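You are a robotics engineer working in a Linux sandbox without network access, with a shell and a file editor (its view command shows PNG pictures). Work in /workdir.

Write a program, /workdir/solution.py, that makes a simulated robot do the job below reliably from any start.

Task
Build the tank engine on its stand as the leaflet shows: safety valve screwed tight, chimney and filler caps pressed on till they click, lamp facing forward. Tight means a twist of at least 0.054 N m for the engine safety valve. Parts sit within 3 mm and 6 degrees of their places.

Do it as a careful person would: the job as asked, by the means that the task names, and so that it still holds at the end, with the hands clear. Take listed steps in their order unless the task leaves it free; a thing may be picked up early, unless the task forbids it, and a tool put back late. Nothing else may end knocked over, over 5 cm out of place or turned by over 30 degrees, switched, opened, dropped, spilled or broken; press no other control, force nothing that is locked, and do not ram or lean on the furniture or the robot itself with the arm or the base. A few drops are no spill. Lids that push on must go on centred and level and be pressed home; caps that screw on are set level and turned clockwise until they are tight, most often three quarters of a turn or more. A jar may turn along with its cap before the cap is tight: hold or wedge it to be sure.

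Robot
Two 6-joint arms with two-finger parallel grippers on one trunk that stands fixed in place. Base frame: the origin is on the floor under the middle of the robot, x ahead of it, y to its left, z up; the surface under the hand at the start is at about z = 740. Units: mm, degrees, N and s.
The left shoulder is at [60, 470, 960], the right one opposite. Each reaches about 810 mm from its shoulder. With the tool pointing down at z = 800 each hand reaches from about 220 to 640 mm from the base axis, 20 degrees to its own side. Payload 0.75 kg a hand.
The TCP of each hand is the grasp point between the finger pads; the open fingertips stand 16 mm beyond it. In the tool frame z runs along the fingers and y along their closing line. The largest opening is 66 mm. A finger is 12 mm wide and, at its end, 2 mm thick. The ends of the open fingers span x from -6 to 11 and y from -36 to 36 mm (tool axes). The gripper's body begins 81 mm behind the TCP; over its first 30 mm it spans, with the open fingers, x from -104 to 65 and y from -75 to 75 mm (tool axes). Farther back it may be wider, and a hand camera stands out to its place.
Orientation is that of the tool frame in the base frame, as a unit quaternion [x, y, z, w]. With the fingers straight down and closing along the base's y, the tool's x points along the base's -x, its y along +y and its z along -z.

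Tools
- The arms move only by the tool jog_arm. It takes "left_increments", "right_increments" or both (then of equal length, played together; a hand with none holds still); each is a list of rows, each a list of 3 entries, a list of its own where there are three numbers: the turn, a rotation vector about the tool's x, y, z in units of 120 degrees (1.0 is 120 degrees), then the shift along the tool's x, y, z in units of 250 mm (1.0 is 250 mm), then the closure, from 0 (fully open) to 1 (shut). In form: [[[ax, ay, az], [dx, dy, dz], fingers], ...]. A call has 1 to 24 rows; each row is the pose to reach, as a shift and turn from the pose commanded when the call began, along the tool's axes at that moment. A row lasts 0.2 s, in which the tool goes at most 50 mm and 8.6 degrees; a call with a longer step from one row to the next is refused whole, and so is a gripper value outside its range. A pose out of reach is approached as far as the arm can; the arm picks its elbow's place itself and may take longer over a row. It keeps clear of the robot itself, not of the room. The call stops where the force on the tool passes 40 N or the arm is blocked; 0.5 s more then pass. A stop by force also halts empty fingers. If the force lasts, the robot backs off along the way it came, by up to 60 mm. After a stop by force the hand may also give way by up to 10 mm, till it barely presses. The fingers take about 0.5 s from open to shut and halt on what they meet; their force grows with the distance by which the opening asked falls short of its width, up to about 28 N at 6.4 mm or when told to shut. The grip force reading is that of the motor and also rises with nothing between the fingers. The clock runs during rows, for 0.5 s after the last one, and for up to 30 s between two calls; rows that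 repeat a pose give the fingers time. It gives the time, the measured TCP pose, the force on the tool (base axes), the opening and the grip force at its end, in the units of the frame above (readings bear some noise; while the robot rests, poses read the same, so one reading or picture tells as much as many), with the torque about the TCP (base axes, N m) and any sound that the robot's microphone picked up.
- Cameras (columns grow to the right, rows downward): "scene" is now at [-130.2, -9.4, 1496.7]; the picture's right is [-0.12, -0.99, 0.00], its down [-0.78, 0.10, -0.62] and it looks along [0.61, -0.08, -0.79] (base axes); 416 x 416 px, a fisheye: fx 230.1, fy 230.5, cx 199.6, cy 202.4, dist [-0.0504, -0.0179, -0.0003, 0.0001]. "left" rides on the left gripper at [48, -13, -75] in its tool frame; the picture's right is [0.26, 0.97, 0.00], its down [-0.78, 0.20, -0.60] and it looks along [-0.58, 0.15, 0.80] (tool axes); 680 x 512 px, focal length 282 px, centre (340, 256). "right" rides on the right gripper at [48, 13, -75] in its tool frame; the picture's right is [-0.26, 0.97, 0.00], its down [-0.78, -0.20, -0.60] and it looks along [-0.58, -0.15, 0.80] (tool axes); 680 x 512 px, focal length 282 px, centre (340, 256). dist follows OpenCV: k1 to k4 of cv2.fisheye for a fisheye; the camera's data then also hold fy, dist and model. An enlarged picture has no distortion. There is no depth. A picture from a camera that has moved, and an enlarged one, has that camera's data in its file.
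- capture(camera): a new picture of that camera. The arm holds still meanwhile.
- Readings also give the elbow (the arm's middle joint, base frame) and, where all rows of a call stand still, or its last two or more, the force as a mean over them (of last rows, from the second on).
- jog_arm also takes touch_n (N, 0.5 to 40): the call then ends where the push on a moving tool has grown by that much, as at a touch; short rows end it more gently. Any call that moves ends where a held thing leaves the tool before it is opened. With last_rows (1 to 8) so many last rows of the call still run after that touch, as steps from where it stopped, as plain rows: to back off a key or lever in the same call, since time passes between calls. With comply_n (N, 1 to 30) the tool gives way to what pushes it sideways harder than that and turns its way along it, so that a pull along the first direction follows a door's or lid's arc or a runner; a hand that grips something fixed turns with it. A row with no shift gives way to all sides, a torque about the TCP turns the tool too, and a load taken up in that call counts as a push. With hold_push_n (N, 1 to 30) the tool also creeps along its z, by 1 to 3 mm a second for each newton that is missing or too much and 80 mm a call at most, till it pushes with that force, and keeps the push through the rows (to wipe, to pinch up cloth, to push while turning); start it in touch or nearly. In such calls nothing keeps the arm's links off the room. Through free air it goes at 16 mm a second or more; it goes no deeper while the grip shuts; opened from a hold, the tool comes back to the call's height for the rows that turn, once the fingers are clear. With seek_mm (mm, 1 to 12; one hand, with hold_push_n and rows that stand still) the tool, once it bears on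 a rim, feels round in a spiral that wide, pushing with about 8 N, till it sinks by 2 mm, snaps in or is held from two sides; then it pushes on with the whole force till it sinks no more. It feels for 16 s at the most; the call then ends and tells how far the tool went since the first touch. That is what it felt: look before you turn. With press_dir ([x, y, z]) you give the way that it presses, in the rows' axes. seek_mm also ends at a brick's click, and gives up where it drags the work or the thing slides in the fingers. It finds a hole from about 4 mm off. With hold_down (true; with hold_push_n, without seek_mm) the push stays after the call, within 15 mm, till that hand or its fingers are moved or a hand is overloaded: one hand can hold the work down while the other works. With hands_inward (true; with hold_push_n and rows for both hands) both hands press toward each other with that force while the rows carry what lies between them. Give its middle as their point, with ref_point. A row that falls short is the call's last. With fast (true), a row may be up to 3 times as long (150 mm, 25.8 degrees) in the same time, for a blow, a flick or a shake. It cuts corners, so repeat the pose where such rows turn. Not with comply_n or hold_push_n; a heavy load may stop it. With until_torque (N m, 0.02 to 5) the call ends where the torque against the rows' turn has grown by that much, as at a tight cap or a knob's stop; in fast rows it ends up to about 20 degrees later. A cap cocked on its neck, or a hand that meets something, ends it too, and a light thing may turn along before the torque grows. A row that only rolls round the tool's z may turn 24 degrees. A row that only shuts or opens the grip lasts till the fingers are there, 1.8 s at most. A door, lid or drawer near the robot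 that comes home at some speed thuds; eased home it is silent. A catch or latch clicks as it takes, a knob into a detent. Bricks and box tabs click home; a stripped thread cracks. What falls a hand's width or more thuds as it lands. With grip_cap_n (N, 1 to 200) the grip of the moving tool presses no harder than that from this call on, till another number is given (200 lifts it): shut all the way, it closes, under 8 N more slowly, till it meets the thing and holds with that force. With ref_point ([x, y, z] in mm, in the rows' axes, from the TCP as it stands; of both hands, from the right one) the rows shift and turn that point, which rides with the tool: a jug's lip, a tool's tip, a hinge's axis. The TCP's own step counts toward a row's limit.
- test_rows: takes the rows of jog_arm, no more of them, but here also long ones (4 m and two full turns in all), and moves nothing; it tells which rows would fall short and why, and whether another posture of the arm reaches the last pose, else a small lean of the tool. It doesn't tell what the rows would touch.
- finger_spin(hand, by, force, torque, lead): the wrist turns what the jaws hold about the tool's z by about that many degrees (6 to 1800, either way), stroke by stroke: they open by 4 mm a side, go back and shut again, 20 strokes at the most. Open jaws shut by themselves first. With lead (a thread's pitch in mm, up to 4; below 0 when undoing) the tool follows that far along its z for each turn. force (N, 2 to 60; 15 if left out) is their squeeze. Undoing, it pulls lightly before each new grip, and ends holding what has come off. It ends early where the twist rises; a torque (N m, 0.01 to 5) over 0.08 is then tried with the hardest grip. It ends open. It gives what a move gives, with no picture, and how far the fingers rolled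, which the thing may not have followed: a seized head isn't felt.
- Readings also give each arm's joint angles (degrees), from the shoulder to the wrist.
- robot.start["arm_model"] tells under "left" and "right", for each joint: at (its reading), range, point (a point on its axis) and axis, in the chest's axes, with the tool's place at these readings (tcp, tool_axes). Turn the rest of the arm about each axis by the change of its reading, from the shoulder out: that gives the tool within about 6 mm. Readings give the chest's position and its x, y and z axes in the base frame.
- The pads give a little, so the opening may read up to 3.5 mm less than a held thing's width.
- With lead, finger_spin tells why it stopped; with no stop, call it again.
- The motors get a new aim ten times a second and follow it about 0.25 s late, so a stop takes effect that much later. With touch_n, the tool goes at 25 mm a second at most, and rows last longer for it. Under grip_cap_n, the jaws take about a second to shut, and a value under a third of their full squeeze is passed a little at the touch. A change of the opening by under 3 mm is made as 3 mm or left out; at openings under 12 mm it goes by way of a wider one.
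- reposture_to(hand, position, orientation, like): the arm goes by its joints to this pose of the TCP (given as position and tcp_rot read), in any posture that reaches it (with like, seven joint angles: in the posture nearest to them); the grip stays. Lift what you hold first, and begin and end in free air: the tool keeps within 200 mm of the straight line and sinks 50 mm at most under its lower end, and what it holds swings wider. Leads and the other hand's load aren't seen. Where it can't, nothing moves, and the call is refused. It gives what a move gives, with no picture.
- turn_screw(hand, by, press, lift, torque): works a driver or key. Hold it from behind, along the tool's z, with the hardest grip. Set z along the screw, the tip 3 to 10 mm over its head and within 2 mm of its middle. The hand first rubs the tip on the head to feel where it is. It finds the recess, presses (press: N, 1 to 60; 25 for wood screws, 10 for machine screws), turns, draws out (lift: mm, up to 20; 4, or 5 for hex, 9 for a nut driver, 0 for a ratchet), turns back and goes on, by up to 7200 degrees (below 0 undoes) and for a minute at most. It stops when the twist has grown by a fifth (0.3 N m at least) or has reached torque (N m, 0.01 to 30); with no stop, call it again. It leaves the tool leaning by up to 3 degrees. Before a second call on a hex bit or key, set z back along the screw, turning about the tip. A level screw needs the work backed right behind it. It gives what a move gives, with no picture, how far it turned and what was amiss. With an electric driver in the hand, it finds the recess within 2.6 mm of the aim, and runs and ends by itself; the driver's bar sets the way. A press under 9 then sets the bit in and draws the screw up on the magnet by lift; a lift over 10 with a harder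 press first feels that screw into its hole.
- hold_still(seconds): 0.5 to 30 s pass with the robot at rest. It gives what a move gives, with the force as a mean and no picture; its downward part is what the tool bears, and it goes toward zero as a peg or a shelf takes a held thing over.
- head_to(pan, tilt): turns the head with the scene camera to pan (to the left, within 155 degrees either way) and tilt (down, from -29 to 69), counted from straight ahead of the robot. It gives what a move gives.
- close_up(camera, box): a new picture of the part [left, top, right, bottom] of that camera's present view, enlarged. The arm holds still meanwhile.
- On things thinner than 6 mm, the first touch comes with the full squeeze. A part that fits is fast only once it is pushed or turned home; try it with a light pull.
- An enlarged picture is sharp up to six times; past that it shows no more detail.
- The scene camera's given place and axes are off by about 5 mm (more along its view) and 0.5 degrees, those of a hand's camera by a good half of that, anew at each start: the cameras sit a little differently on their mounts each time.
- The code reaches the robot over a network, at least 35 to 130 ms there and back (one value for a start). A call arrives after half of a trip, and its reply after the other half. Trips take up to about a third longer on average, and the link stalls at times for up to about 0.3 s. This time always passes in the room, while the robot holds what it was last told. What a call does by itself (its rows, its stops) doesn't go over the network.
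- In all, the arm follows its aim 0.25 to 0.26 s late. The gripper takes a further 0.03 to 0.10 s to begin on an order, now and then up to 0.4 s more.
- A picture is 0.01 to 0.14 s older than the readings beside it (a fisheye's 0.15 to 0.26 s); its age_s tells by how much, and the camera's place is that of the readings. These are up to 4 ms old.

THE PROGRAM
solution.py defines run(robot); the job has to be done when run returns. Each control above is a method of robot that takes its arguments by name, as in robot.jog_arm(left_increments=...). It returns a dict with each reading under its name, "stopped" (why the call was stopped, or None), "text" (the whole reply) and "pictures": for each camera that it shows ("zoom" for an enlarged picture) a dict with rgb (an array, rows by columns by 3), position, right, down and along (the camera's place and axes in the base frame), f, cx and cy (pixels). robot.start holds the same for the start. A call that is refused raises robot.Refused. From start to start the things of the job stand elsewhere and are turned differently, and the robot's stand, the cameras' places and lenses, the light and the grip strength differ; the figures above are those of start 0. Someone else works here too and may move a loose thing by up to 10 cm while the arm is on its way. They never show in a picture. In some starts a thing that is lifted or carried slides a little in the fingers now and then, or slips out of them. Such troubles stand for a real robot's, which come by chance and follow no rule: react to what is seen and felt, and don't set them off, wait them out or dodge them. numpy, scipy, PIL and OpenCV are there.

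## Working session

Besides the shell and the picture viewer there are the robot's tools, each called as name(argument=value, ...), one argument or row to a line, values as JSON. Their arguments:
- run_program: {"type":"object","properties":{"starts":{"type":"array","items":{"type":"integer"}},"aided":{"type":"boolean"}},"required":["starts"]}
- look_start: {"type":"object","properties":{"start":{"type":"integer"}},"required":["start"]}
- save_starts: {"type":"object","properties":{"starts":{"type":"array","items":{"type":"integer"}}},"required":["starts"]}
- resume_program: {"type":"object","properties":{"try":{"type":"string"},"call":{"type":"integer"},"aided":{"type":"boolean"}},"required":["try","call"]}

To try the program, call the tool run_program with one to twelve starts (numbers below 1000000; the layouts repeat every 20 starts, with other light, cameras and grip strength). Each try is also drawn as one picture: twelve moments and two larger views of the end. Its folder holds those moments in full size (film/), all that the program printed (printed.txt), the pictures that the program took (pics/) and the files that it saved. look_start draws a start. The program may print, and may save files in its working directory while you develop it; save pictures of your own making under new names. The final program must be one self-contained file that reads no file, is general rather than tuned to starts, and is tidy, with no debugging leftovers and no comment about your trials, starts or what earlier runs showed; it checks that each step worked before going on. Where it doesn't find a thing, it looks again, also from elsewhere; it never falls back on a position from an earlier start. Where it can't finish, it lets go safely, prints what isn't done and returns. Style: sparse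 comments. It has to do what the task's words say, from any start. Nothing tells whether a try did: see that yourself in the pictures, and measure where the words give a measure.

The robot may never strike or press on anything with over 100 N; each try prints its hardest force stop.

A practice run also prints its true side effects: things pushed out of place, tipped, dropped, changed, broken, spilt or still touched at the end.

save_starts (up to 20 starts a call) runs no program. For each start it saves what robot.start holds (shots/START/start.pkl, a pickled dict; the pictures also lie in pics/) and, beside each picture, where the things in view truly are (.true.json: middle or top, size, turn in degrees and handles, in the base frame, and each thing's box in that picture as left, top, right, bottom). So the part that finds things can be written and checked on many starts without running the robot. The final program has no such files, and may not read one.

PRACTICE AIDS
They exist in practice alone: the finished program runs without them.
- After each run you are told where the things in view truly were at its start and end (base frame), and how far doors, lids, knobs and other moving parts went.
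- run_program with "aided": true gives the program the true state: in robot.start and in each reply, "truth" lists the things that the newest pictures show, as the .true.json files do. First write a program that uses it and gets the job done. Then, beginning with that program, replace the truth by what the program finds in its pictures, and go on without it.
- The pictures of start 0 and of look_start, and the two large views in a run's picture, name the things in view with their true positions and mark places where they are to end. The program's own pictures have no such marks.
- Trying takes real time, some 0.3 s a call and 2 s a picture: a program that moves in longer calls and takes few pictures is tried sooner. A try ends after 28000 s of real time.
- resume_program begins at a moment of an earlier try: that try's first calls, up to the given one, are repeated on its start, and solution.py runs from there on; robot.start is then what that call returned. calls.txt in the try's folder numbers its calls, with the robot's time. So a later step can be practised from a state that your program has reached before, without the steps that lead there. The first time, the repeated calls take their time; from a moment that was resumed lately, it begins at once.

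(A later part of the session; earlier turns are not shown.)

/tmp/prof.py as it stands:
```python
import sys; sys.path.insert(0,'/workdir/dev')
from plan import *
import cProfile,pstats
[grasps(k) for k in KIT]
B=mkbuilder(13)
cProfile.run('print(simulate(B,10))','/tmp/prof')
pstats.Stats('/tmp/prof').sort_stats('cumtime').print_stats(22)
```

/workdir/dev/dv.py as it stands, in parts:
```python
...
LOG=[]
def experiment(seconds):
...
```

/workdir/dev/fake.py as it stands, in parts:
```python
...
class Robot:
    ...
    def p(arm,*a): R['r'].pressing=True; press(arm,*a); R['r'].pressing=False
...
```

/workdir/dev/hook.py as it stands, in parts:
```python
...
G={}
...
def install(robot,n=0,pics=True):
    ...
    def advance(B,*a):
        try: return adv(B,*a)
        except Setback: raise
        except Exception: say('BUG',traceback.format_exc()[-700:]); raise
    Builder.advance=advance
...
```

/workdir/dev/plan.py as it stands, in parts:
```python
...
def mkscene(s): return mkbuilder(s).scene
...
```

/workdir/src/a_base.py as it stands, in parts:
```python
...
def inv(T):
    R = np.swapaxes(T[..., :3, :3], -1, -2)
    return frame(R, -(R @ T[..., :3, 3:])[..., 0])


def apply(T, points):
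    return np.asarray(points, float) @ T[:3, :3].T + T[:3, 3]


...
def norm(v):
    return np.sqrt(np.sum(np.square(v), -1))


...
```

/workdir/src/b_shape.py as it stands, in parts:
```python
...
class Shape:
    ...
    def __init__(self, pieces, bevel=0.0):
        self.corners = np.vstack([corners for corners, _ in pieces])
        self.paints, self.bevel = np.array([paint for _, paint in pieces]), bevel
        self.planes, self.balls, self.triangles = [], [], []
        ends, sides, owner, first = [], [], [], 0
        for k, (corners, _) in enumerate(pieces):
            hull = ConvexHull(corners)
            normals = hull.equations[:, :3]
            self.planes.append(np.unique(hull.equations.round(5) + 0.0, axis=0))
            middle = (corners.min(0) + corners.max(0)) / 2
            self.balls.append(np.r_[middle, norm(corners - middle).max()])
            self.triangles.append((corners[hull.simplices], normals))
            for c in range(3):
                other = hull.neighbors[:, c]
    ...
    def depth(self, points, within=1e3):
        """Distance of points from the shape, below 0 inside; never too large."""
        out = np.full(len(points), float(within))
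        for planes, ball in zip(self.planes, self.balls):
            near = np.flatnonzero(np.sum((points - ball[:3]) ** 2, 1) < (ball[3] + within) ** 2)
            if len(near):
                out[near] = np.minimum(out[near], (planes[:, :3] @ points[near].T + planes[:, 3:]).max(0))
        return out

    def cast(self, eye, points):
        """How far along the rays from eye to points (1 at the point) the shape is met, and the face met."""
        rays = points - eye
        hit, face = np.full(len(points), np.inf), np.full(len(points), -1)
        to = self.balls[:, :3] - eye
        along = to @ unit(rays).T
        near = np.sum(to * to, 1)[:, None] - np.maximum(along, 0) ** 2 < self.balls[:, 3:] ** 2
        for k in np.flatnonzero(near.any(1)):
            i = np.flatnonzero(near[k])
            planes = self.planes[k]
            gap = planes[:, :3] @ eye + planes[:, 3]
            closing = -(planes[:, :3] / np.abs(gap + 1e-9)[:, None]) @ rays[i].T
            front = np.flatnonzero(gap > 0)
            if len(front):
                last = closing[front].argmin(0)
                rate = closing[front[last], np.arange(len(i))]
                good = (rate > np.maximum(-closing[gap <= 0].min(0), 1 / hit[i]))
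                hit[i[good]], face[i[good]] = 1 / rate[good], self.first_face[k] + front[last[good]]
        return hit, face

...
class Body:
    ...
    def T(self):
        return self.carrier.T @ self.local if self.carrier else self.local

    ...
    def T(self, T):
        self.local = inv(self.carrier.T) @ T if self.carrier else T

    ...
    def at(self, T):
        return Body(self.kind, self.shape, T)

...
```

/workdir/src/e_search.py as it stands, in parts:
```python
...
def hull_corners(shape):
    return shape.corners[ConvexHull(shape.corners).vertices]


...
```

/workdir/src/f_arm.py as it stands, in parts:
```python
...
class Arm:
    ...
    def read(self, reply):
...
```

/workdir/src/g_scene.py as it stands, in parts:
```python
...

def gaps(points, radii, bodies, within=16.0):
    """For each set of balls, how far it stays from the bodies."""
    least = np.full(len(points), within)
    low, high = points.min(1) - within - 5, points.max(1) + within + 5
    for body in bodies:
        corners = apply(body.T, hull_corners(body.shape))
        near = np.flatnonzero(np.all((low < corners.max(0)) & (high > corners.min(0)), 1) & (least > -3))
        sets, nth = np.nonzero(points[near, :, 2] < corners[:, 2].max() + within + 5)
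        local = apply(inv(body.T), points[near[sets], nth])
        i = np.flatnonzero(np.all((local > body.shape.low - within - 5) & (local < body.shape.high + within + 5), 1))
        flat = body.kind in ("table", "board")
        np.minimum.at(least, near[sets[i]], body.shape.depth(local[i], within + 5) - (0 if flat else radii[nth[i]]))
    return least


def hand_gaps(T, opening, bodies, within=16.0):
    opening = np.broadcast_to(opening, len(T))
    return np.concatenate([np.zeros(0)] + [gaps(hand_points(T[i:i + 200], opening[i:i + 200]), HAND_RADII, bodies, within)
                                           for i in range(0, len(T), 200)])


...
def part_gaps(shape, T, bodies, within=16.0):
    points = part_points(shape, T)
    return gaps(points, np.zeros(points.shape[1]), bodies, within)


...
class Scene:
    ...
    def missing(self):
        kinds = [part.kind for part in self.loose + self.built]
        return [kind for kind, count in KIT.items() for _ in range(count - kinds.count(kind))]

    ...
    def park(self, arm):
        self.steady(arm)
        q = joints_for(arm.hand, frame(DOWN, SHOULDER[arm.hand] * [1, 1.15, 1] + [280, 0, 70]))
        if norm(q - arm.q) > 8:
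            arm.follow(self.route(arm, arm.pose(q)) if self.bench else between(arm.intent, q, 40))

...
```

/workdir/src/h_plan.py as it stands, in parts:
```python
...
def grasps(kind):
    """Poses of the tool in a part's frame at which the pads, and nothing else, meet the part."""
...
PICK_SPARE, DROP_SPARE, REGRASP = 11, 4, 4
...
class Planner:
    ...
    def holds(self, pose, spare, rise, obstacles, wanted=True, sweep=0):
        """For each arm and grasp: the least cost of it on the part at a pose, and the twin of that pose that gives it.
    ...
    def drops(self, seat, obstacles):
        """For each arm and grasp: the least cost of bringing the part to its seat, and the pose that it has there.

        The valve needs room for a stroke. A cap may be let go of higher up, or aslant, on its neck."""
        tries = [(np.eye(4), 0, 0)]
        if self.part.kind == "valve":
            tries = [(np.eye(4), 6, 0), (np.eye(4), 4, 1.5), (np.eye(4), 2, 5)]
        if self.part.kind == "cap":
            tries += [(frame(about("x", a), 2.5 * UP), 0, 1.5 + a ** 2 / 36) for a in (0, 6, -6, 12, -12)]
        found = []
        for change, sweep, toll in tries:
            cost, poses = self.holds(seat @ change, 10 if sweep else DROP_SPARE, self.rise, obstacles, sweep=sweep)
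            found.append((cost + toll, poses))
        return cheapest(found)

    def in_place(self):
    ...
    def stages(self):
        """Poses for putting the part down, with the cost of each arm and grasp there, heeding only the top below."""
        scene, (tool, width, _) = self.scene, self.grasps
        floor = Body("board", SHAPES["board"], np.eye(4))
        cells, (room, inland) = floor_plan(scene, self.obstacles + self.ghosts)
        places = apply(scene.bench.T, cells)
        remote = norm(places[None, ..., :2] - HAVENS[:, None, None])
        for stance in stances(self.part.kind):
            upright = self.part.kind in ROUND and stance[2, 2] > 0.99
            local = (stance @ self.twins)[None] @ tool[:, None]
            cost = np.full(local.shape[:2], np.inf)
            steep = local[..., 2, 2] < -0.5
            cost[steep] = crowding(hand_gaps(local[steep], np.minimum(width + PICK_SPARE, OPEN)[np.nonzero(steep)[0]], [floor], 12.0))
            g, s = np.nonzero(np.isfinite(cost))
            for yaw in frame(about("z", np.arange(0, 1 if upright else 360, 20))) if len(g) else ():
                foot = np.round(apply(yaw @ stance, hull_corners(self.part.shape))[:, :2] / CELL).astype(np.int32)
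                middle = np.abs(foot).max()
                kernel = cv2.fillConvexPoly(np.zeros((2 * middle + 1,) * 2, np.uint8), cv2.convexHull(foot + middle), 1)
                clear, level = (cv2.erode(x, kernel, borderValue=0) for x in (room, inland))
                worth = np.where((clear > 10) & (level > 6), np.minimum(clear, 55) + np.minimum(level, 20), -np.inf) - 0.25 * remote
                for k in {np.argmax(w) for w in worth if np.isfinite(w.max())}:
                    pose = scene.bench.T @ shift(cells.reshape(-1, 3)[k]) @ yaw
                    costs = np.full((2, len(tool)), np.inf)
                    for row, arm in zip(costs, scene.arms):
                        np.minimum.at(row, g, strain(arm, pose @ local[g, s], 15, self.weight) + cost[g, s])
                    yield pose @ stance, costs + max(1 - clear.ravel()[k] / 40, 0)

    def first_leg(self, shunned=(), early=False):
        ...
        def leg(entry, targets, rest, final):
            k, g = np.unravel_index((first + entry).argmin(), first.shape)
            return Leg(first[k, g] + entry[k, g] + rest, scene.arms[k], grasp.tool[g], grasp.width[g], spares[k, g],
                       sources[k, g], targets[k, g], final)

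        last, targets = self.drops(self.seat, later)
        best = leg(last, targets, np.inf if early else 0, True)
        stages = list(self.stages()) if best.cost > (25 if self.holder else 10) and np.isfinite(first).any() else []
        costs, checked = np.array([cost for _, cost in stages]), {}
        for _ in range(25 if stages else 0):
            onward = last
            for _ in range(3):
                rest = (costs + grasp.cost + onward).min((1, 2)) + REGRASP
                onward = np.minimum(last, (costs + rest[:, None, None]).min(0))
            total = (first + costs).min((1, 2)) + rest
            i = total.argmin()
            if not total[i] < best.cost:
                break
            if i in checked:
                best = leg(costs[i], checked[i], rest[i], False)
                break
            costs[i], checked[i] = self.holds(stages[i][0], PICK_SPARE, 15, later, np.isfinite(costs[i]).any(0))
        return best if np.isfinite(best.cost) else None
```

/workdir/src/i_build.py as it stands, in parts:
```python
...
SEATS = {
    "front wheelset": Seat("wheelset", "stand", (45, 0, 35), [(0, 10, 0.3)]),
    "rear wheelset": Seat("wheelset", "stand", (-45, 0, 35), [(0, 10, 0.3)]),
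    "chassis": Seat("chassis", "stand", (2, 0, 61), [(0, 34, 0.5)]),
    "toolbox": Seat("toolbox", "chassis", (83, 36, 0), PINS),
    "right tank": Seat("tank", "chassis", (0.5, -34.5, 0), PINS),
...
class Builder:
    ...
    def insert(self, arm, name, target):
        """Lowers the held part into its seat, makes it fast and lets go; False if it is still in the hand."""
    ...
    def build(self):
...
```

```bash
cd /workdir; python3 - <<'EOF'
s=open('src/g_scene.py').read()
a=s.index('def gaps('); b=s.index('def hand_gaps(')
s=s[:a]+'''def gaps(points, radii, bodies, within=16.0):
    """For each set of balls, how far it stays from the bodies."""
    points, least, reach = np.ascontiguousarray(np.moveaxis(points, -1, 0), np.float32), np.full(len(points), within), within + 5
    low, high = points.min(2).T, points.max(2).T
    for body in sorted(bodies, key=lambda body: norm(body.middle - points[:, :, 0].sum(1) / max(len(least), 1))):
        corners = np.float32(apply(body.T, hull_corners(body.shape)))
        a, b = corners.min(0) - reach, corners.max(0) + reach
        near = np.flatnonzero(np.all((low < b) & (high > a), 1) & (least > -3))
        x, y, z = points[:, near]
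        sets, nth = np.nonzero((z < b[2]) & (x > a[0]) & (x < b[0]) & (y > a[1]) & (y < b[1]))
        depth = body.shape.depth(apply(inv(body.T), points[:, near[sets], nth].T), reach)
        np.minimum.at(least, near[sets], depth - (0 if body.kind in ("table", "board") else radii[nth]))
    return least


'''+s[b:]
open('src/g_scene.py','w').write(s)
s=open('src/b_shape.py').read()
a=s.index('        out = np.full(len(points), float(within))'); b=s.index('    def cast(')
s=s[:a]+'''        out, points = np.full(len(points), float(within)), np.vstack([points.T, np.ones(len(points))], dtype=np.float32)
        for planes, (low, high) in zip(self.planes, self.bounds):
            near = np.flatnonzero(np.all((points[:3] > low[:, None] - within) & (points[:3] < high[:, None] + within), 0))
            if len(near):
                out[near] = np.minimum(out[near], (np.float32(planes) @ points[:, near]).max(0))
        return out

'''+s[b:]
s=s.replace('''        self.planes, self.balls, self.triangles = [], [], []
''','''        self.planes, self.balls, self.triangles = [], [], []
        self.bounds = np.float32([(corners.min(0), corners.max(0)) for corners, _ in pieces])
''')
open('src/b_shape.py','w').write(s)
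s=open('src/h_plan.py').read()
s=s.replace('''        found = []
        for change, sweep, toll in tries:
            cost, poses = self.holds(seat @ change, 10 if sweep else DROP_SPARE, self.rise, obstacles, sweep=sweep)
''','''        found = []
        for change, sweep, toll in tries:
            if found and min((cost + self.grasps.cost).min() for cost, _ in found) < toll + 1:
                break
            cost, poses = self.holds(seat @ change, 10 if sweep else DROP_SPARE, self.rise, obstacles, sweep=sweep)
''') if 0 else s
open('src/h_plan.py','w').write(s)
EOF
(timeout 550 python3 /tmp/prof.py > /tmp/p1.txt 2>&1 & timeout 550 python3 dev/fake.py 8 > /tmp/p2.txt 2>&1; wait); cut -c1-150 /tmp/p1.txt | head -26; cut -c1-400 /tmp/p2.txt; python3 - <<'EOF'
import sys; sys.path.insert(0,'/workdir/dev')
from plan import *
for s in range(20):
    S=mkscene(s); print(s,S.missing(),[(p.kind,round(float(g),1)) for p in S.loose if (g:=part_gaps(p.shape,p.T[None],[S.leaflet])[0])<8])
EOF
```

```text
[chimney:L13/33/6] [leftfille:cab>R6/15/15,R15/45/45] [lamp:L6/7/8] toolbox:R7/0/0,L1/0/0 smokebox:L8/20/25,L4/58/25
Fri Dec 25 09:33:41 2026    /tmp/prof

         11247617 function calls (11189205 primitive calls) in 43.052 seconds

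   Ordered by: cumulative time
   List reduced from 217 to 22 due to restriction <22>

   ncalls  tottime  percall  cumtime  percall filename:lineno(function)
        1    0.000    0.000   43.051   43.051 {built-in method builtins.exec}
        1    0.000    0.000   43.051   43.051 <string>:1(<module>)
        1    0.001    0.001   43.051   43.051 /workdir/dev/plan.py:16(simulate)
       24    0.003    0.000   39.357    1.640 /workdir/src/i_build.py:317(fetch)
       27    0.443    0.016   38.473    1.425 /workdir/src/h_plan.py:256(first_leg)
      178    0.213    0.001   36.847    0.207 /workdir/src/h_plan.py:159(holds)
      259    0.016    0.000   35.337    0.136 /workdir/src/g_scene.py:47(hand_gaps)
     1493    3.127    0.002   31.940    0.021 /workdir/src/g_scene.py:32(gaps)
       27    0.001    0.000   24.917    0.923 /workdir/src/h_plan.py:195(drops)
    36878   13.958    0.000   23.820    0.001 /workdir/src/b_shape.py:65(depth)
   593011    9.035    0.000    9.035    0.000 {method 'reduce' of 'numpy.ufunc' objects}
       44    0.005    0.000    8.826    0.201 /workdir/src/h_plan.py:176(picks)
     5636    0.829    0.000    6.025    0.001 /workdir/src/h_plan.py:87(strain)
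     2646    0.332    0.000    5.556    0.002 /workdir/src/h_plan.py:229(stages)
    11272    0.545    0.000    3.958    0.000 /workdir/src/f_arm.py:101(joints)
8 cpu 34 sim 811 calls 399 undone ['left filler cap'] {('hand', 'smokebox', 'safety valve'): -0.3, ('cab', 'leaflet', 'cab'): -22.2, ('hand', 'tank', 'right filler cap'): -2.2, ('hand', 'smokebox', 'right filler cap'): -10.5, ('hand', 'smokebox', 'chimney'): -5.9, ('chimney', 'smokebox', 'chimney'): -17.8} ["382 779s >>> left filler cap: the left filler cap isn't in sight", "382 779s >>> left fill
0 [] []
1 [] []
2 ['cap'] []
3 [] []
4 ['cap', 'cap'] []
5 ['cap'] []
6 [] []
7 [] []
8 ['cap'] [('cab', -19.5)]
9 [] []
10 [] []
11 ['cap', 'cap'] []
12 ['cap'] []
13 ['cap'] []
14 [] []
15 ['cap'] []
16 [] []
17 ['cap'] []
18 [] []
19 ['cap'] []
```

```bash
cd /workdir; python3 - <<'EOF'
s=open('src/h_plan.py').read()
s=s.replace('''        costs, checked = np.array([cost for _, cost in stages]), {}
''','''        costs, checked = np.float32([cost for _, cost in stages]), {}
''')
s=s.replace('''                rest = (costs + grasp.cost + onward).min((1, 2)) + REGRASP
''','''                rest = (costs + np.float32(grasp.cost + onward)).min((1, 2)) + REGRASP
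''')
s=s.replace("total = (first + costs).min((1, 2)) + rest","total = (np.float32(first) + costs).min((1, 2)) + rest")
s=s.replace("costs = np.full((2, len(tool)), np.inf)","costs = np.full((2, len(tool)), np.inf, np.float32)")
s=s.replace("yield pose @ stance, costs + max(1 - clear.ravel()[k] / 40, 0)","yield pose @ stance, costs + np.float32(max(1 - clear.ravel()[k] / 40, 0))")
open('src/h_plan.py','w').write(s)
EOF
cat >> dev/plan.py <<'EOF'
    import resource; print('  MB',resource.getrusage(0).ru_maxrss//1024) if os.environ.get('MEM') else 0
EOF
(MEM=1 timeout 550 python3 dev/plan.py 2 > /tmp/p1.txt 2>&1 & MEM=1 timeout 550 python3 dev/plan.py 5 > /tmp/p2.txt 2>&1; wait); tail -n +2 /tmp/p1.txt;  tail -n +2 /tmp/p2.txt; free -m; df -h /workdir | tail -1; du -sh runs
cat > solution.py <<'EOF'
import sys; sys.path.insert(0,'/workdir/dev')
from hook import *
@experiment(3300)
def run(robot):
    B=G['B']=Builder(install(robot)); LOG.append(G['spy'].texts); B.build()
    for arm in B.scene.arms: B.scene.park(arm)
    import resource; print('undone',[n for n in SEATS if n not in B.fitted],'cpu %.0f'%time.process_time(),'MB',resource.getrusage(0).ru_maxrss//1024)
EOF
```

```text
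2 [530.  20.] 18s toolbox:R7/0/0,L1/0/0 lamp:cab>R6/15/15,R11/30/30,L1/8/8 safetyval:L13/10/0,R5/45/45 gastank:R10/30/30,R4/53/38
  MB 190
5 [480.  70.] 17s lamp:R6/15/15,L1/8/8 boiler:L16/39/52,R6/30/60 sanddome:R10/33/5,L5/25/68 chimney:R11/35/6,L4/32/60
  MB 190
               total        used        free      shared  buff/cache   available
Mem:            3984         369        3517          13         324        3615
Swap:              0           0           0
/dev/vda        252G  3.7G   78G   5% /
2.1G	runs
```

```bash
cd /workdir; sed -i "s/except Exception: say('BUG',traceback.format_exc()\[-700:\]); raise/except Exception: say('BUG',traceback.format_exc()[-700:]); raise RuntimeError('bug')/" dev/hook.py; grep -n "BUG" dev/hook.py; rm -rf runs/01[0-9]_start*/film runs/02[0-3]_start*/film
```

```text
87:        except Exception: say('BUG',traceback.format_exc()[-700:]); raise RuntimeError('bug')
```

run_program(
  starts=[0,1,2,3,5,7,8,9,11,13,14,17],
  aided=true,
)

```text
start 0: the program ran to its end; ended at 1498 s after 933 calls; force stops 2, the hardest at 40 N; side effects: none; picture: runs/029_start0/film.png
truly, at the start (base frame, mm): wheelset middle [385.0, 136.0, 771.0], turned -90.0 degrees; wheelset middle [321.0, -2.0, 765.0], turned -65.0 degrees; engine chassis middle [400.0, -178.0, 770.0], turned -94.0 degrees; side tank middle [449.0, 44.0, 767.0], turned 57.0 degrees; side tank middle [485.0, 161.0, 767.0], turned 134.0 degrees; smokebox middle [623.0, -64.0, 784.0], turned 78.0 degrees; engine boiler middle [635.0, 210.0, 779.0], turned 43.0 degrees; gas tank middle [602.0, -607.0, 753.0], turned 178.0 degrees; engine cab middle [585.0, -380.0, 791.0], turned -94.0 degrees; coal bunker middle [429.0, -582.0, 749.0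], turned 82.0 degrees; cab roof middle [331.0, -453.0, 761.0], turned 179.0 degrees; steam dome middle [532.0, -557.0, 762.0], turned -95.0 degrees; sand dome middle [368.0, -346.0, 760.0], turned -92.0 degrees; head lamp middle [613.0, -113.0, 761.0], turned 154.0 degrees; footplate toolbox middle [398.0, -414.0, 758.0], turned -180.0 degrees; engine safety valve middle [665.0, 92.0, 748.0], turned -167.0 degrees
truly, at the end (base frame, mm): wheelset middle [530.0, -225.0, 784.0], turned -90.0 degrees; engine chassis middle [531.0, -178.0, 796.0], turned -90.0 degrees; side tank middle [565.0, -178.0, 828.0], turned -90.0 degrees; side tank middle [496.0, -177.0, 828.0], turned -90.0 degrees; smokebox middle [531.0, -98.0, 845.0], turned -90.0 degrees; engine boiler middle [531.0, -176.0, 843.0], turned -91.0 degrees; engine cab middle [531.0, -256.0, 852.0], turned -91.0 degrees; coal bunker middle [530.0, -289.0, 828.0], turned -90.0 degrees; cab roof middle [531.0, -256.0, 900.0], turned 90.0 degrees; steam dome middle [531.0, -172.0, 881.0], turned 146.0 degrees; sand dome middle [531.0, -138.0, 879.0], turned 172.0 degrees; head lamp middle [619.0, -171.0, 756.0], turned -176.0 degrees; footplate toolbox middle [495.0, -95.0, 819.0], turned 90.0 degrees; engine safety valve middle [531.0, -208.0, 885.0], turned 65.0 degrees; engine chimney middle [531.0, -101.0, 895.0], turned -173.0 degrees; filler cap middle [496.0, -137.0, 845.0], turned -96.0 degrees
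undone ['lamp'] cpu 139 MB 221

start 1: the program ran to its end; ended at 283 s after 175 calls; force stops 2, the hardest at 40 N; side effects: none; picture: runs/029_start1/film.png
truly, at the start (base frame, mm): wheelset middle [514.0, 319.0, 765.0], turned 177.0 degrees; wheelset middle [327.0, 317.0, 765.0], turned -139.0 degrees; engine chassis middle [400.0, -78.0, 770.0], turned -94.0 degrees; side tank middle [460.0, 195.0, 767.0], turned -90.0 degrees; side tank middle [387.0, 158.0, 767.0], turned -102.0 degrees; smokebox middle [678.0, 195.0, 775.0], turned 42.0 degrees; engine boiler middle [590.0, 220.0, 782.0], turned -94.0 degrees; gas tank middle [563.0, -382.0, 773.0], turned -79.0 degrees; engine cab middle [774.0, -395.0, 782.0], turned -29.0 degrees; coal bunker middle [373.0, -277.0, 767.0], turned 178.0 degrees; cab roof middle [388.0, -466.0, 760.0], turned 56.0 degrees; steam dome middle [513.0, -330.0, 762.0], turned 101.0 degrees; sand dome middle [477.0, -417.0, 760.0], turned 172.0 degrees; footplate toolbox middle [376.0, -362.0, 758.0], turned -162.0 degrees; engine safety valve middle [654.0, 124.0, 748.0], turned 3.0 degrees; engine chimney middle [626.0, -334.0, 759.0], turned 116.0 degrees
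truly, at the end (base frame, mm): wheelset middle [530.0, -35.0, 784.0], turned 90.0 degrees; wheelset middle [483.0, 441.0, 761.0], turned 39.0 degrees; engine chassis middle [397.0, -93.0, 770.0], turned -92.0 degrees; side tank middle [460.0, 195.0, 767.0], turned -90.0 degrees; side tank middle [387.0, 158.0, 767.0], turned -102.0 degrees; smokebox middle [678.0, 195.0, 775.0], turned 42.0 degrees; engine boiler middle [487.0, 109.0, 782.0], turned -151.0 degrees; gas tank middle [563.0, -382.0, 773.0], turned -79.0 degrees; engine cab middle [774.0, -395.0, 782.0], turned -29.0 degrees; coal bunker middle [373.0, -277.0, 767.0], turned 178.0 degrees; cab roof middle [388.0, -466.0, 760.0], turned 56.0 degrees; footplate toolbox middle [376.0, -362.0, 758.0], turned -162.0 degrees; filler cap middle [437.0, -321.0, 755.0], turned 98.0 degrees; tank engine board middle [485.0, -80.0, 750.0], turned -90.0 degrees; erecting stand middle [530.0, -80.0, 766.0], turned -90.0 degrees
e array to reduction operation minimum which has no identity

During handling of the above exception, another exception occurred:

Traceback (most recent call last):
  File "/workdir/dev/dv.py", line 53, in run
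    try: f(robot)
         ~^^^^^^^
  File "solution.py", line 5, in run
    B=G['B']=Builder(install(robot)); LOG.append(G['spy'].texts); B.build()
                                                                  ~~~~~~~^^
  File "/workdir/src/i_build.py", line 401, in build
    self.bring(name)
    ~~~~~~~~~~^^^^^^
  File "/workdir/src/i_build.py", line 372, in bring
    if self.advance(name, early):
       ~~~~~~~~~~~~^^^^^^^^^^^^^
  File "/workdir/dev/hook.py", line 87, in advance
    except Exception: say('BUG',traceback.format_exc()[-700:]); raise RuntimeError('bug')
                                                                ^^^^^^^^^^^^^^^^^^^^^^^^^
RuntimeError: bug

start 2: the program ran to its end; ended at 1702 s after 1020 calls; force stops 0; side effects: none; picture: runs/029_start2/film.png
truly, at the start (base frame, mm): wheelset middle [397.0, 268.0, 770.0], turned 169.0 degrees; wheelset middle [325.0, 411.0, 765.0], turned -165.0 degrees; engine chassis middle [400.0, 22.0, 770.0], turned -94.0 degrees; side tank middle [516.0, 233.0, 767.0], turned -134.0 degrees; side tank middle [451.0, 408.0, 765.0], turned 21.0 degrees; smokebox middle [608.0, 254.0, 784.0], turned 56.0 degrees; engine boiler middle [623.0, 389.0, 779.0], turned 22.0 degrees; gas tank middle [685.0, -333.0, 753.0], turned -92.0 degrees; engine cab middle [574.0, -173.0, 791.0], turned -79.0 degrees; coal bunker middle [386.0, -376.0, 764.0], turned 147.0 degrees; cab roof middle [347.0, -259.0, 761.0], turned 97.0 degrees; steam dome middle [463.0, -375.0, 757.0], turned -23.0 degrees; sand dome middle [528.0, -358.0, 760.0], turned 160.0 degrees; head lamp middle [650.0, -141.0, 752.0], turned 139.0 degrees; footplate toolbox middle [495.0, -306.0, 758.0], turned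 -167.0 degrees; engine safety valve middle [653.0, 316.0, 748.0], turned 177.0 degrees
truly, at the end (base frame, mm): engine chassis middle [530.0, 22.0, 796.0], turned -89.0 degrees; side tank middle [496.0, 22.0, 828.0], turned -89.0 degrees; side tank middle [565.0, 23.0, 828.0], turned -89.0 degrees; smokebox middle [529.0, 103.0, 845.0], turned -90.0 degrees; engine boiler middle [530.0, 25.0, 843.0], turned -89.0 degrees; engine cab middle [531.0, -55.0, 852.0], turned -89.0 degrees; coal bunker middle [532.0, -89.0, 828.0], turned -90.0 degrees; cab roof middle [532.0, -55.0, 900.0], turned -89.0 degrees; steam dome middle [530.0, 28.0, 881.0], turned -178.0 degrees; sand dome middle [530.0, 62.0, 879.0], turned 117.0 degrees; head lamp middle [529.0, 133.0, 822.0], turned -87.0 degrees; footplate toolbox middle [494.0, 104.0, 819.0], turned 90.0 degrees; engine safety valve middle [531.0, -8.0, 885.0], turned 16.0 degrees; engine chimney middle [529.0, 100.0, 895.0], turned 87.0 degrees; filler cap middle [564.0, 63.0, 845.0], turned -175.0 degrees; filler cap middle [495.0, 62.0, 845.0], turned -40.0 degrees
undone [] cpu 95 MB 201

start 3: the program ran to its end; ended at 1951 s after 1213 calls; force stops 6, the hardest at 40 N; side effects: none; picture: runs/029_start3/film.png
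truly, at the start (base frame, mm): wheelset middle [403.0, 310.0, 770.0], turned -47.0 degrees; wheelset middle [431.0, 20.0, 770.0], turned -8.0 degrees; engine chassis middle [335.0, 33.0, 765.0], turned 90.0 degrees; side tank middle [389.0, 253.0, 767.0], turned -179.0 degrees; side tank middle [495.0, 339.0, 767.0], turned 99.0 degrees; smokebox middle [695.0, 267.0, 775.0], turned 122.0 degrees; engine boiler middle [590.0, 270.0, 782.0], turned -94.0 degrees; gas tank middle [665.0, -236.0, 764.0], turned 61.0 degrees; engine cab middle [588.0, -259.0, 791.0], turned 157.0 degrees; coal bunker middle [476.0, -215.0, 767.0], turned -10.0 degrees; cab roof middle [354.0, -387.0, 761.0], turned -143.0 degrees; steam dome middle [315.0, -272.0, 753.0], turned -30.0 degrees; sand dome middle [297.0, -174.0, 750.0], turned 68.0 degrees; footplate toolbox middle [417.0, -139.0, 758.0], turned -179.0 degrees; engine safety valve middle [569.0, 152.0, 757.0], turned -20.0 degrees; engine chimney middle [696.0, -140.0, 750.0], turned 107.0 degrees
truly, at the end (base frame, mm): wheelset middle [530.0, -75.0, 784.0], turned -90.0 degrees; wheelset middle [530.0, 15.0, 784.0], turned 90.0 degrees; engine chassis middle [530.0, -27.0, 796.0], turned -90.0 degrees; side tank middle [435.0, -28.0, 759.0], turned -83.0 degrees; side tank middle [564.0, -27.0, 828.0], turned -90.0 degrees; smokebox middle [532.0, 64.0, 848.0], turned -122.0 degrees; engine boiler middle [505.0, 248.0, 782.0], turned -105.0 degrees; engine cab middle [529.0, -105.0, 852.0], turned 90.0 degrees; cab roof middle [529.0, -105.0, 900.0], turned 90.0 degrees; head lamp middle [532.0, 86.0, 824.0], turned -89.0 degrees; footplate toolbox middle [494.0, 56.0, 819.0], turned -91.0 degrees; engine safety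 valve middle [570.0, 152.0, 757.0], turned -19.0 degrees; engine chimney middle [418.0, -326.0, 759.0], turned 139.0 degrees; filler cap middle [489.0, 33.0, 816.0], turned -34.0 degrees; filler cap middle [564.0, 13.0, 845.0], turned -167.0 degrees
undone ['boiler', 'safety valve', 'sand dome', 'steam dome', 'left filler cap', 'chimney'] cpu 237 MB 202

start 5: the program ran to its end; ended at 1152 s after 709 calls; force stops 0; side effects: none; picture: runs/029_start5/film.png
truly, at the start (base frame, mm): wheelset middle [288.0, 346.0, 765.0], turned 82.0 degrees; wheelset middle [342.0, 253.0, 770.0], turned 133.0 degrees; engine chassis middle [350.0, 72.0, 770.0], turned -94.0 degrees; side tank middle [413.0, 291.0, 767.0], turned -80.0 degrees; side tank middle [426.0, 419.0, 767.0], turned 160.0 degrees; smokebox middle [575.0, 211.0, 784.0], turned 11.0 degrees; engine boiler middle [635.0, 451.0, 760.0], turned 101.0 degrees; gas tank middle [698.0, -200.0, 764.0], turned -112.0 degrees; engine cab middle [679.0, -287.0, 782.0], turned 78.0 degrees; coal bunker middle [307.0, -116.0, 767.0], turned 5.0 degrees; cab roof middle [300.0, -249.0, 761.0], turned 7.0 degrees; steam dome middle [381.0, -209.0, 762.0], turned 92.0 degrees; sand dome middle [374.0, -337.0, 750.0], turned -44.0 degrees; head lamp middle [557.0, -134.0, 761.0], turned 140.0 degrees; footplate toolbox middle [368.0, -136.0, 758.0], turned -38.0 degrees; engine safety valve middle [601.0, 297.0, 751.0], turned -92.0 degrees
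truly, at the end (base frame, mm): wheelset middle [480.0, 26.0, 784.0], turned -90.0 degrees; engine chassis middle [480.0, 73.0, 796.0], turned -90.0 degrees; side tank middle [514.0, 74.0, 828.0], turned -90.0 degrees; side tank middle [446.0, 73.0, 828.0], turned -90.0 degrees; smokebox middle [480.0, 154.0, 845.0], turned -90.0 degrees; engine boiler middle [640.0, 454.0, 760.0], turned 101.0 degrees; engine cab middle [480.0, -5.0, 852.0], turned 90.0 degrees; coal bunker middle [480.0, -38.0, 828.0], turned -90.0 degrees; cab roof middle [480.0, -5.0, 900.0], turned 91.0 degrees; steam dome middle [381.0, -209.0, 762.0], turned 92.0 degrees; sand dome middle [374.0, -337.0, 750.0], turned -44.0 degrees; head lamp middle [480.0, 184.0, 822.0], turned -91.0 degrees; footplate toolbox middle [444.0, 156.0, 819.0], turned 90.0 degrees; engine chimney middle [480.0, 151.0, 895.0], turned 23.0 degrees; filler cap middle [625.0, 29.0, 746.0], turned 164.0 degrees; filler cap middle [514.0, 114.0, 845.0], turned 2.0 degrees
undone ['boiler', 'safety valve', 'sand dome', 'steam dome', 'left filler cap'] cpu 211 MB 202

start 7: the program ran to its end; ended at 331 s after 228 calls; force stops 7, the hardest at 40 N; side effects: none; picture: runs/029_start7/film.png
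truly, at the start (base frame, mm): wheelset middle [465.0, 302.0, 770.0], turned -13.0 degrees; wheelset middle [373.0, 211.0, 770.0], turned -64.0 degrees; engine chassis middle [387.0, -16.0, 770.0], turned -94.0 degrees; side tank middle [387.0, 391.0, 767.0], turned 3.0 degrees; side tank middle [492.0, 410.0, 766.0], turned 69.0 degrees; smokebox middle [685.0, 129.0, 760.0], turned 31.0 degrees; engine boiler middle [591.0, 394.0, 779.0], turned 133.0 degrees; gas tank middle [547.0, -291.0, 773.0], turned 134.0 degrees; engine cab middle [615.0, -205.0, 791.0], turned 96.0 degrees; coal bunker middle [407.0, -222.0, 767.0], turned -63.0 degrees; cab roof middle [400.0, -290.0, 761.0], turned -86.0 degrees; steam dome middle [443.0, -356.0, 762.0], turned -173.0 degrees; sand dome middle [316.0, -295.0, 755.0], turned 51.0 degrees; head lamp middle [618.0, -296.0, 761.0], turned 7.0 degrees; footplate toolbox middle [309.0, -242.0, 748.0], turned 67.0 degrees; engine safety valve middle [540.0, 216.0, 757.0], turned -123.0 degrees
truly, at the end (base frame, mm): wheelset middle [530.0, 65.0, 784.0], turned -90.0 degrees; wheelset middle [530.0, -25.0, 784.0], turned 90.0 degrees; engine chassis middle [388.0, -19.0, 770.0], turned -94.0 degrees; side tank middle [387.0, 391.0, 767.0], turned 3.0 degrees; side tank middle [492.0, 410.0, 766.0], turned 69.0 degrees; smokebox middle [416.0, 488.0, 760.0], turned -32.0 degrees; engine boiler middle [591.0, 394.0, 779.0], turned 133.0 degrees; gas tank middle [547.0, -291.0, 773.0], turned 134.0 degrees; engine cab middle [615.0, -205.0, 791.0], turned 96.0 degrees; coal bunker middle [407.0, -222.0, 767.0], turned -63.0 degrees; cab roof middle [470.0, -297.0, 761.0], turned -85.0 degrees; steam dome middle [443.0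, -356.0, 762.0], turned -173.0 degrees; sand dome middle [317.0, -296.0, 755.0], turned 52.0 degrees
undone ['chassis', 'toolbox', 'right tank', 'left tank', 'lamp', 'smokebox', 'boiler', 'safety valve', 'sand dome', 'steam dome', 'bunker', 'gas tank', 'cab', 'roof', 'right filler cap', 'left filler cap', 'chimney'] cpu 61 MB 201

start 8: the program ran to its end; ended at 1338 s after 881 calls; force stops 1, the hardest at 40 N; side effects: none; picture: runs/029_start8/film.png
truly, at the start (base frame, mm): wheelset middle [463.0, 314.0, 770.0], turned -15.0 degrees; wheelset middle [353.0, 181.0, 770.0], turned -100.0 degrees; engine chassis middle [350.0, -28.0, 770.0], turned -94.0 degrees; side tank middle [410.0, 245.0, 767.0], turned -90.0 degrees; side tank middle [317.0, 342.0, 767.0], turned 177.0 degrees; smokebox middle [570.0, -3.0, 784.0], turned 162.0 degrees; engine boiler middle [576.0, 297.0, 782.0], turned -55.0 degrees; gas tank middle [491.0, -447.0, 753.0], turned -178.0 degrees; engine cab middle [710.0, -260.0, 782.0], turned -177.0 degrees; coal bunker middle [286.0, -288.0, 767.0], turned -90.0 degrees; cab roof middle [367.0, -391.0, 761.0], turned -33.0 degrees; steam dome middle [264.0, -209.0, 757.0], turned 103.0 degrees; sand dome middle [455.0, -276.0, 760.0], turned -5.0 degrees; head lamp middle [540.0, -278.0, 761.0], turned 137.0 degrees; footplate toolbox middle [449.0, -327.0, 758.0], turned 21.0 degrees; engine safety valve middle [560.0, 60.0, 767.0], turned -90.0 degrees
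truly, at the end (base frame, mm): engine chassis middle [480.0, -28.0, 796.0], turned -90.0 degrees; side tank middle [446.0, -27.0, 828.0], turned -90.0 degrees; side tank middle [515.0, -28.0, 828.0], turned -90.0 degrees; smokebox middle [480.0, 53.0, 845.0], turned -90.0 degrees; engine boiler middle [480.0, -25.0, 843.0], turned -90.0 degrees; gas tank middle [481.0, -106.0, 834.0], turned 1.0 degrees; engine cab middle [480.0, -105.0, 852.0], turned -90.0 degrees; cab roof middle [480.0, -106.0, 900.0], turned -90.0 degrees; steam dome middle [480.0, -22.0, 881.0], turned 72.0 degrees; sand dome middle [480.0, 12.0, 879.0], turned 83.0 degrees; head lamp middle [480.0, 83.0, 822.0], turned -93.0 degrees; footplate toolbox middle [444.0, 55.0, 819.0], turned -90.0 degrees; engine safety valve middle [480.0, -58.0, 885.0], turned -44.0 degrees; engine chimney middle [480.0, 50.0, 895.0], turned -177.0 degrees; filler cap middle [514.0, 12.0, 845.0], turned -37.0 degrees; filler cap middle [445.0, 13.0, 845.0], turned 14.0 degrees
undone [] cpu 85 MB 202

start 9: the program ran to its end; ended at 474 s after 305 calls; force stops 6, the hardest at 40 N; side effects: none; picture: runs/029_start9/film.png
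truly, at the start (base frame, mm): wheelset middle [369.0, 203.0, 770.0], turned 136.0 degrees; wheelset middle [445.0, 317.0, 765.0], turned 40.0 degrees; engine chassis middle [400.0, -78.0, 770.0], turned -94.0 degrees; side tank middle [460.0, 195.0, 767.0], turned -90.0 degrees; side tank middle [515.0, 195.0, 767.0], turned -89.0 degrees; smokebox middle [590.0, 174.0, 784.0], turned -86.0 degrees; engine boiler middle [750.0, 218.0, 773.0], turned -123.0 degrees; gas tank middle [673.0, -337.0, 764.0], turned -44.0 degrees; engine cab middle [564.0, -320.0, 791.0], turned -45.0 degrees; coal bunker middle [323.0, -238.0, 766.0], turned 84.0 degrees; cab roof middle [359.0, -362.0, 761.0], turned -65.0 degrees; steam dome middle [441.0, -315.0, 762.0], turned -97.0 degrees; sand dome middle [476.0, -382.0, 760.0], turned 84.0 degrees; head lamp middle [632.0, 30.0, 761.0], turned -60.0 degrees; footplate toolbox middle [316.0, -176.0, 749.0], turned -74.0 degrees; engine safety valve middle [582.0, 277.0, 757.0], turned 46.0 degrees
truly, at the end (base frame, mm): wheelset middle [530.0, -125.0, 784.0], turned -90.0 degrees; wheelset middle [530.0, -35.0, 784.0], turned -90.0 degrees; engine chassis middle [600.0, -249.0, 822.0], turned -106.0 degrees; side tank middle [460.0, 195.0, 767.0], turned -90.0 degrees; side tank middle [515.0, 195.0, 767.0], turned -89.0 degrees; smokebox middle [590.0, 174.0, 784.0], turned -86.0 degrees; engine boiler middle [750.0, 218.0, 773.0], turned -123.0 degrees; engine cab middle [564.0, -323.0, 791.0], turned -49.0 degrees; coal bunker middle [322.0, -238.0, 766.0], turned 85.0 degrees; cab roof middle [359.0, -362.0, 761.0], turned -65.0 degrees; steam dome middle [441.0, -315.0, 762.0], turned -97.0 degrees; sand dome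 middle [476.0, -382.0, 760.0], turned 84.0 degrees; engine chimney middle [409.0, -505.0, 750.0], turned 13.0 degrees; filler cap middle [655.0, -72.0, 746.0], turned 80.0 degrees
undone ['chassis', 'toolbox', 'right tank', 'left tank', 'lamp', 'smokebox', 'boiler', 'safety valve', 'sand dome', 'steam dome', 'bunker', 'gas tank', 'cab', 'roof', 'right filler cap', 'left filler cap', 'chimney'] cpu 84 MB 201

start 11: the program ran to its end; ended at 1746 s after 1041 calls; force stops 1, the hardest at 40 N; side effects: none; picture: runs/029_start11/film.png
truly, at the start (base frame, mm): wheelset middle [471.0, 315.0, 770.0], turned 25.0 degrees; wheelset middle [354.0, 232.0, 770.0], turned -101.0 degrees; engine chassis middle [400.0, 22.0, 770.0], turned -94.0 degrees; side tank middle [376.0, 415.0, 764.0], turned -26.0 degrees; side tank middle [515.0, 295.0, 767.0], turned -89.0 degrees; smokebox middle [627.0, 278.0, 784.0], turned 175.0 degrees; engine boiler middle [668.0, 364.0, 779.0], turned -33.0 degrees; gas tank middle [686.0, -275.0, 764.0], turned 130.0 degrees; engine cab middle [599.0, -211.0, 791.0], turned -126.0 degrees; coal bunker middle [353.0, -303.0, 767.0], turned 73.0 degrees; cab roof middle [437.0, -343.0, 761.0], turned 176.0 degrees; steam dome middle [399.0, -164.0, 762.0], turned -33.0 degrees; sand dome middle [335.0, -348.0, 760.0], turned 109.0 degrees; head lamp middle [571.0, -288.0, 761.0], turned 21.0 degrees; footplate toolbox middle [449.0, -192.0, 758.0], turned -98.0 degrees; engine safety valve middle [665.0, 178.0, 748.0], turned 64.0 degrees
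truly, at the end (base frame, mm): engine chassis middle [530.0, 22.0, 796.0], turned -90.0 degrees; side tank middle [495.0, 23.0, 828.0], turned -90.0 degrees; side tank middle [564.0, 22.0, 828.0], turned -90.0 degrees; smokebox middle [530.0, 103.0, 845.0], turned -91.0 degrees; engine boiler middle [530.0, 25.0, 843.0], turned -90.0 degrees; engine cab middle [530.0, -55.0, 852.0], turned -90.0 degrees; coal bunker middle [530.0, -89.0, 828.0], turned -90.0 degrees; cab roof middle [530.0, -56.0, 900.0], turned -90.0 degrees; steam dome middle [530.0, 28.0, 881.0], turned 34.0 degrees; sand dome middle [530.0, 62.0, 879.0], turned -7.0 degrees; head lamp middle [530.0, 133.0, 822.0], turned -89.0 degrees; footplate toolbox middle [494.0, 105.0, 819.0], turned -90.0 degrees; engine safety valve middle [530.0, -8.0, 885.0], turned 178.0 degrees; engine chimney middle [530.0, 100.0, 895.0], turned -143.0 degrees; filler cap middle [564.0, 62.0, 845.0], turned 18.0 degrees; filler cap middle [495.0, 63.0, 845.0], turned -164.0 degrees
undone [] cpu 84 MB 201

start 13: the program ran to its end; ended at 1946 s after 1068 calls; force stops 0; side effects: none; picture: runs/029_start13/film.png
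truly, at the start (base frame, mm): wheelset middle [329.0, 466.0, 765.0], turned 8.0 degrees; wheelset middle [373.0, 249.0, 770.0], turned 0.0 degrees; engine chassis middle [350.0, 72.0, 770.0], turned -94.0 degrees; side tank middle [410.0, 345.0, 767.0], turned -90.0 degrees; side tank middle [477.0, 358.0, 767.0], turned 82.0 degrees; smokebox middle [635.0, 293.0, 760.0], turned -131.0 degrees; engine boiler middle [620.0, 403.0, 779.0], turned 175.0 degrees; gas tank middle [522.0, -357.0, 753.0], turned -176.0 degrees; engine cab middle [535.0, -130.0, 791.0], turned -94.0 degrees; coal bunker middle [250.0, -284.0, 749.0], turned -167.0 degrees; cab roof middle [336.0, -150.0, 761.0], turned -18.0 degrees; steam dome middle [264.0, -195.0, 757.0], turned -87.0 degrees; head lamp middle [545.0, 123.0, 761.0], turned -13.0 degrees; footplate toolbox middle [415.0, -257.0, 758.0], turned 91.0 degrees; engine safety valve middle [534.0, 461.0, 750.0], turned 176.0 degrees; engine chimney middle [613.0, 58.0, 750.0], turned 73.0 degrees
truly, at the end (base frame, mm): engine chassis middle [480.0, 71.0, 796.0], turned -90.0 degrees; side tank middle [445.0, 72.0, 828.0], turned -90.0 degrees; side tank middle [515.0, 72.0, 828.0], turned -90.0 degrees; smokebox middle [481.0, 153.0, 845.0], turned -90.0 degrees; engine boiler middle [480.0, 74.0, 843.0], turned -91.0 degrees; gas tank middle [480.0, -6.0, 834.0], turned 35.0 degrees; engine cab middle [480.0, -6.0, 852.0], turned -90.0 degrees; coal bunker middle [480.0, -39.0, 828.0], turned 90.0 degrees; cab roof middle [480.0, -6.0, 900.0], turned 90.0 degrees; steam dome middle [480.0, 77.0, 881.0], turned -179.0 degrees; sand dome middle [480.0, 112.0, 879.0], turned -114.0 degrees; footplate toolbox middle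 [445.0, 155.0, 819.0], turned -90.0 degrees; engine safety valve middle [480.0, 41.0, 885.0], turned -9.0 degrees; engine chimney middle [481.0, 150.0, 895.0], turned 168.0 degrees
undone ['left filler cap'] cpu 246 MB 202

start 14: the program ran to its end; ended at 1443 s after 940 calls; force stops 0; side effects: none; picture: runs/029_start14/film.png
truly, at the start (base frame, mm): wheelset middle [361.0, 164.0, 770.0], turned -133.0 degrees; wheelset middle [322.0, 65.0, 765.0], turned 149.0 degrees; engine chassis middle [400.0, -178.0, 770.0], turned -94.0 degrees; side tank middle [460.0, 95.0, 767.0], turned -90.0 degrees; side tank middle [491.0, 216.0, 765.0], turned -103.0 degrees; smokebox middle [669.0, -39.0, 775.0], turned 2.0 degrees; engine boiler middle [630.0, 185.0, 779.0], turned -112.0 degrees; gas tank middle [699.0, -517.0, 764.0], turned -78.0 degrees; engine cab middle [585.0, -380.0, 791.0], turned -94.0 degrees; coal bunker middle [404.0, -504.0, 767.0], turned -3.0 degrees; cab roof middle [485.0, -474.0, 761.0], turned -163.0 degrees; steam dome middle [356.0, -575.0, 757.0], turned -12.0 degrees; sand dome middle [337.0, -470.0, 760.0], turned -34.0 degrees; footplate toolbox middle [342.0, -431.0, 758.0], turned 170.0 degrees; engine safety valve middle [564.0, 123.0, 757.0], turned 102.0 degrees; engine chimney middle [660.0, -159.0, 750.0], turned -112.0 degrees
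truly, at the end (base frame, mm): wheelset middle [531.0, -225.0, 784.0], turned -90.0 degrees; engine chassis middle [532.0, -177.0, 796.0], turned -90.0 degrees; side tank middle [497.0, -177.0, 828.0], turned -90.0 degrees; smokebox middle [669.0, -39.0, 775.0], turned 2.0 degrees; engine boiler middle [532.0, -174.0, 843.0], turned -90.0 degrees; gas tank middle [532.0, -255.0, 834.0], turned 33.0 degrees; engine cab middle [532.0, -255.0, 852.0], turned -90.0 degrees; coal bunker middle [532.0, -288.0, 828.0], turned 90.0 degrees; cab roof middle [531.0, -255.0, 900.0], turned -90.0 degrees; sand dome middle [531.0, -137.0, 879.0], turned -168.0 degrees; engine safety valve middle [532.0, -207.0, 885.0], turned 58.0 degrees; engine chimney middle [400.0, -382.0, 759.0], turned -160.0 degrees; filler cap middle [497.0, -137.0, 845.0], turned 63.0 degrees
undone ['smokebox', 'chimney'] cpu 133 MB 201

start 17: the program ran to its end; ended at 1464 s after 967 calls; force stops 1, the hardest at 40 N; side effects: none; picture: runs/029_start17/film.png
truly, at the start (base frame, mm): wheelset middle [359.0, 190.0, 770.0], turned 120.0 degrees; wheelset middle [332.0, 407.0, 761.0], turned 93.0 degrees; engine chassis middle [400.0, -78.0, 770.0], turned -94.0 degrees; side tank middle [505.0, 100.0, 767.0], turned 11.0 degrees; side tank middle [487.0, 257.0, 767.0], turned 146.0 degrees; smokebox middle [720.0, 189.0, 775.0], turned 50.0 degrees; engine boiler middle [607.0, 306.0, 779.0], turned -26.0 degrees; gas tank middle [591.0, -365.0, 773.0], turned 13.0 degrees; engine cab middle [757.0, -358.0, 782.0], turned 94.0 degrees; coal bunker middle [317.0, -325.0, 764.0], turned -130.0 degrees; cab roof middle [375.0, -416.0, 761.0], turned 0.0 degrees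; steam dome middle [366.0, -254.0, 762.0], turned 161.0 degrees; sand dome middle [418.0, -326.0, 760.0], turned -37.0 degrees; head lamp middle [613.0, -440.0, 761.0], turned -130.0 degrees; footplate toolbox middle [456.0, -471.0, 754.0], turned -54.0 degrees; engine safety valve middle [669.0, 84.0, 748.0], turned 97.0 degrees
truly, at the end (base frame, mm): wheelset middle [530.0, -124.0, 784.0], turned 90.0 degrees; engine chassis middle [529.0, -77.0, 796.0], turned -90.0 degrees; side tank middle [495.0, -77.0, 828.0], turned -90.0 degrees; side tank middle [564.0, -77.0, 828.0], turned -90.0 degrees; smokebox middle [529.0, 4.0, 845.0], turned -90.0 degrees; engine boiler middle [530.0, -74.0, 843.0], turned -90.0 degrees; engine cab middle [529.0, -154.0, 852.0], turned 90.0 degrees; coal bunker middle [529.0, -188.0, 828.0], turned 90.0 degrees; cab roof middle [528.0, -154.0, 900.0], turned -90.0 degrees; steam dome middle [529.0, -71.0, 881.0], turned 99.0 degrees; sand dome middle [530.0, -37.0, 879.0], turned -160.0 degrees; engine safety valve middle [669.0, 84.0, 748.0], turned 97.0 degrees; engine chimney middle [529.0, 1.0, 895.0], turned 179.0 degrees; filler cap middle [564.0, -37.0, 845.0], turned 148.0 degrees
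undone ['safety valve'] cpu 171 MB 201
```

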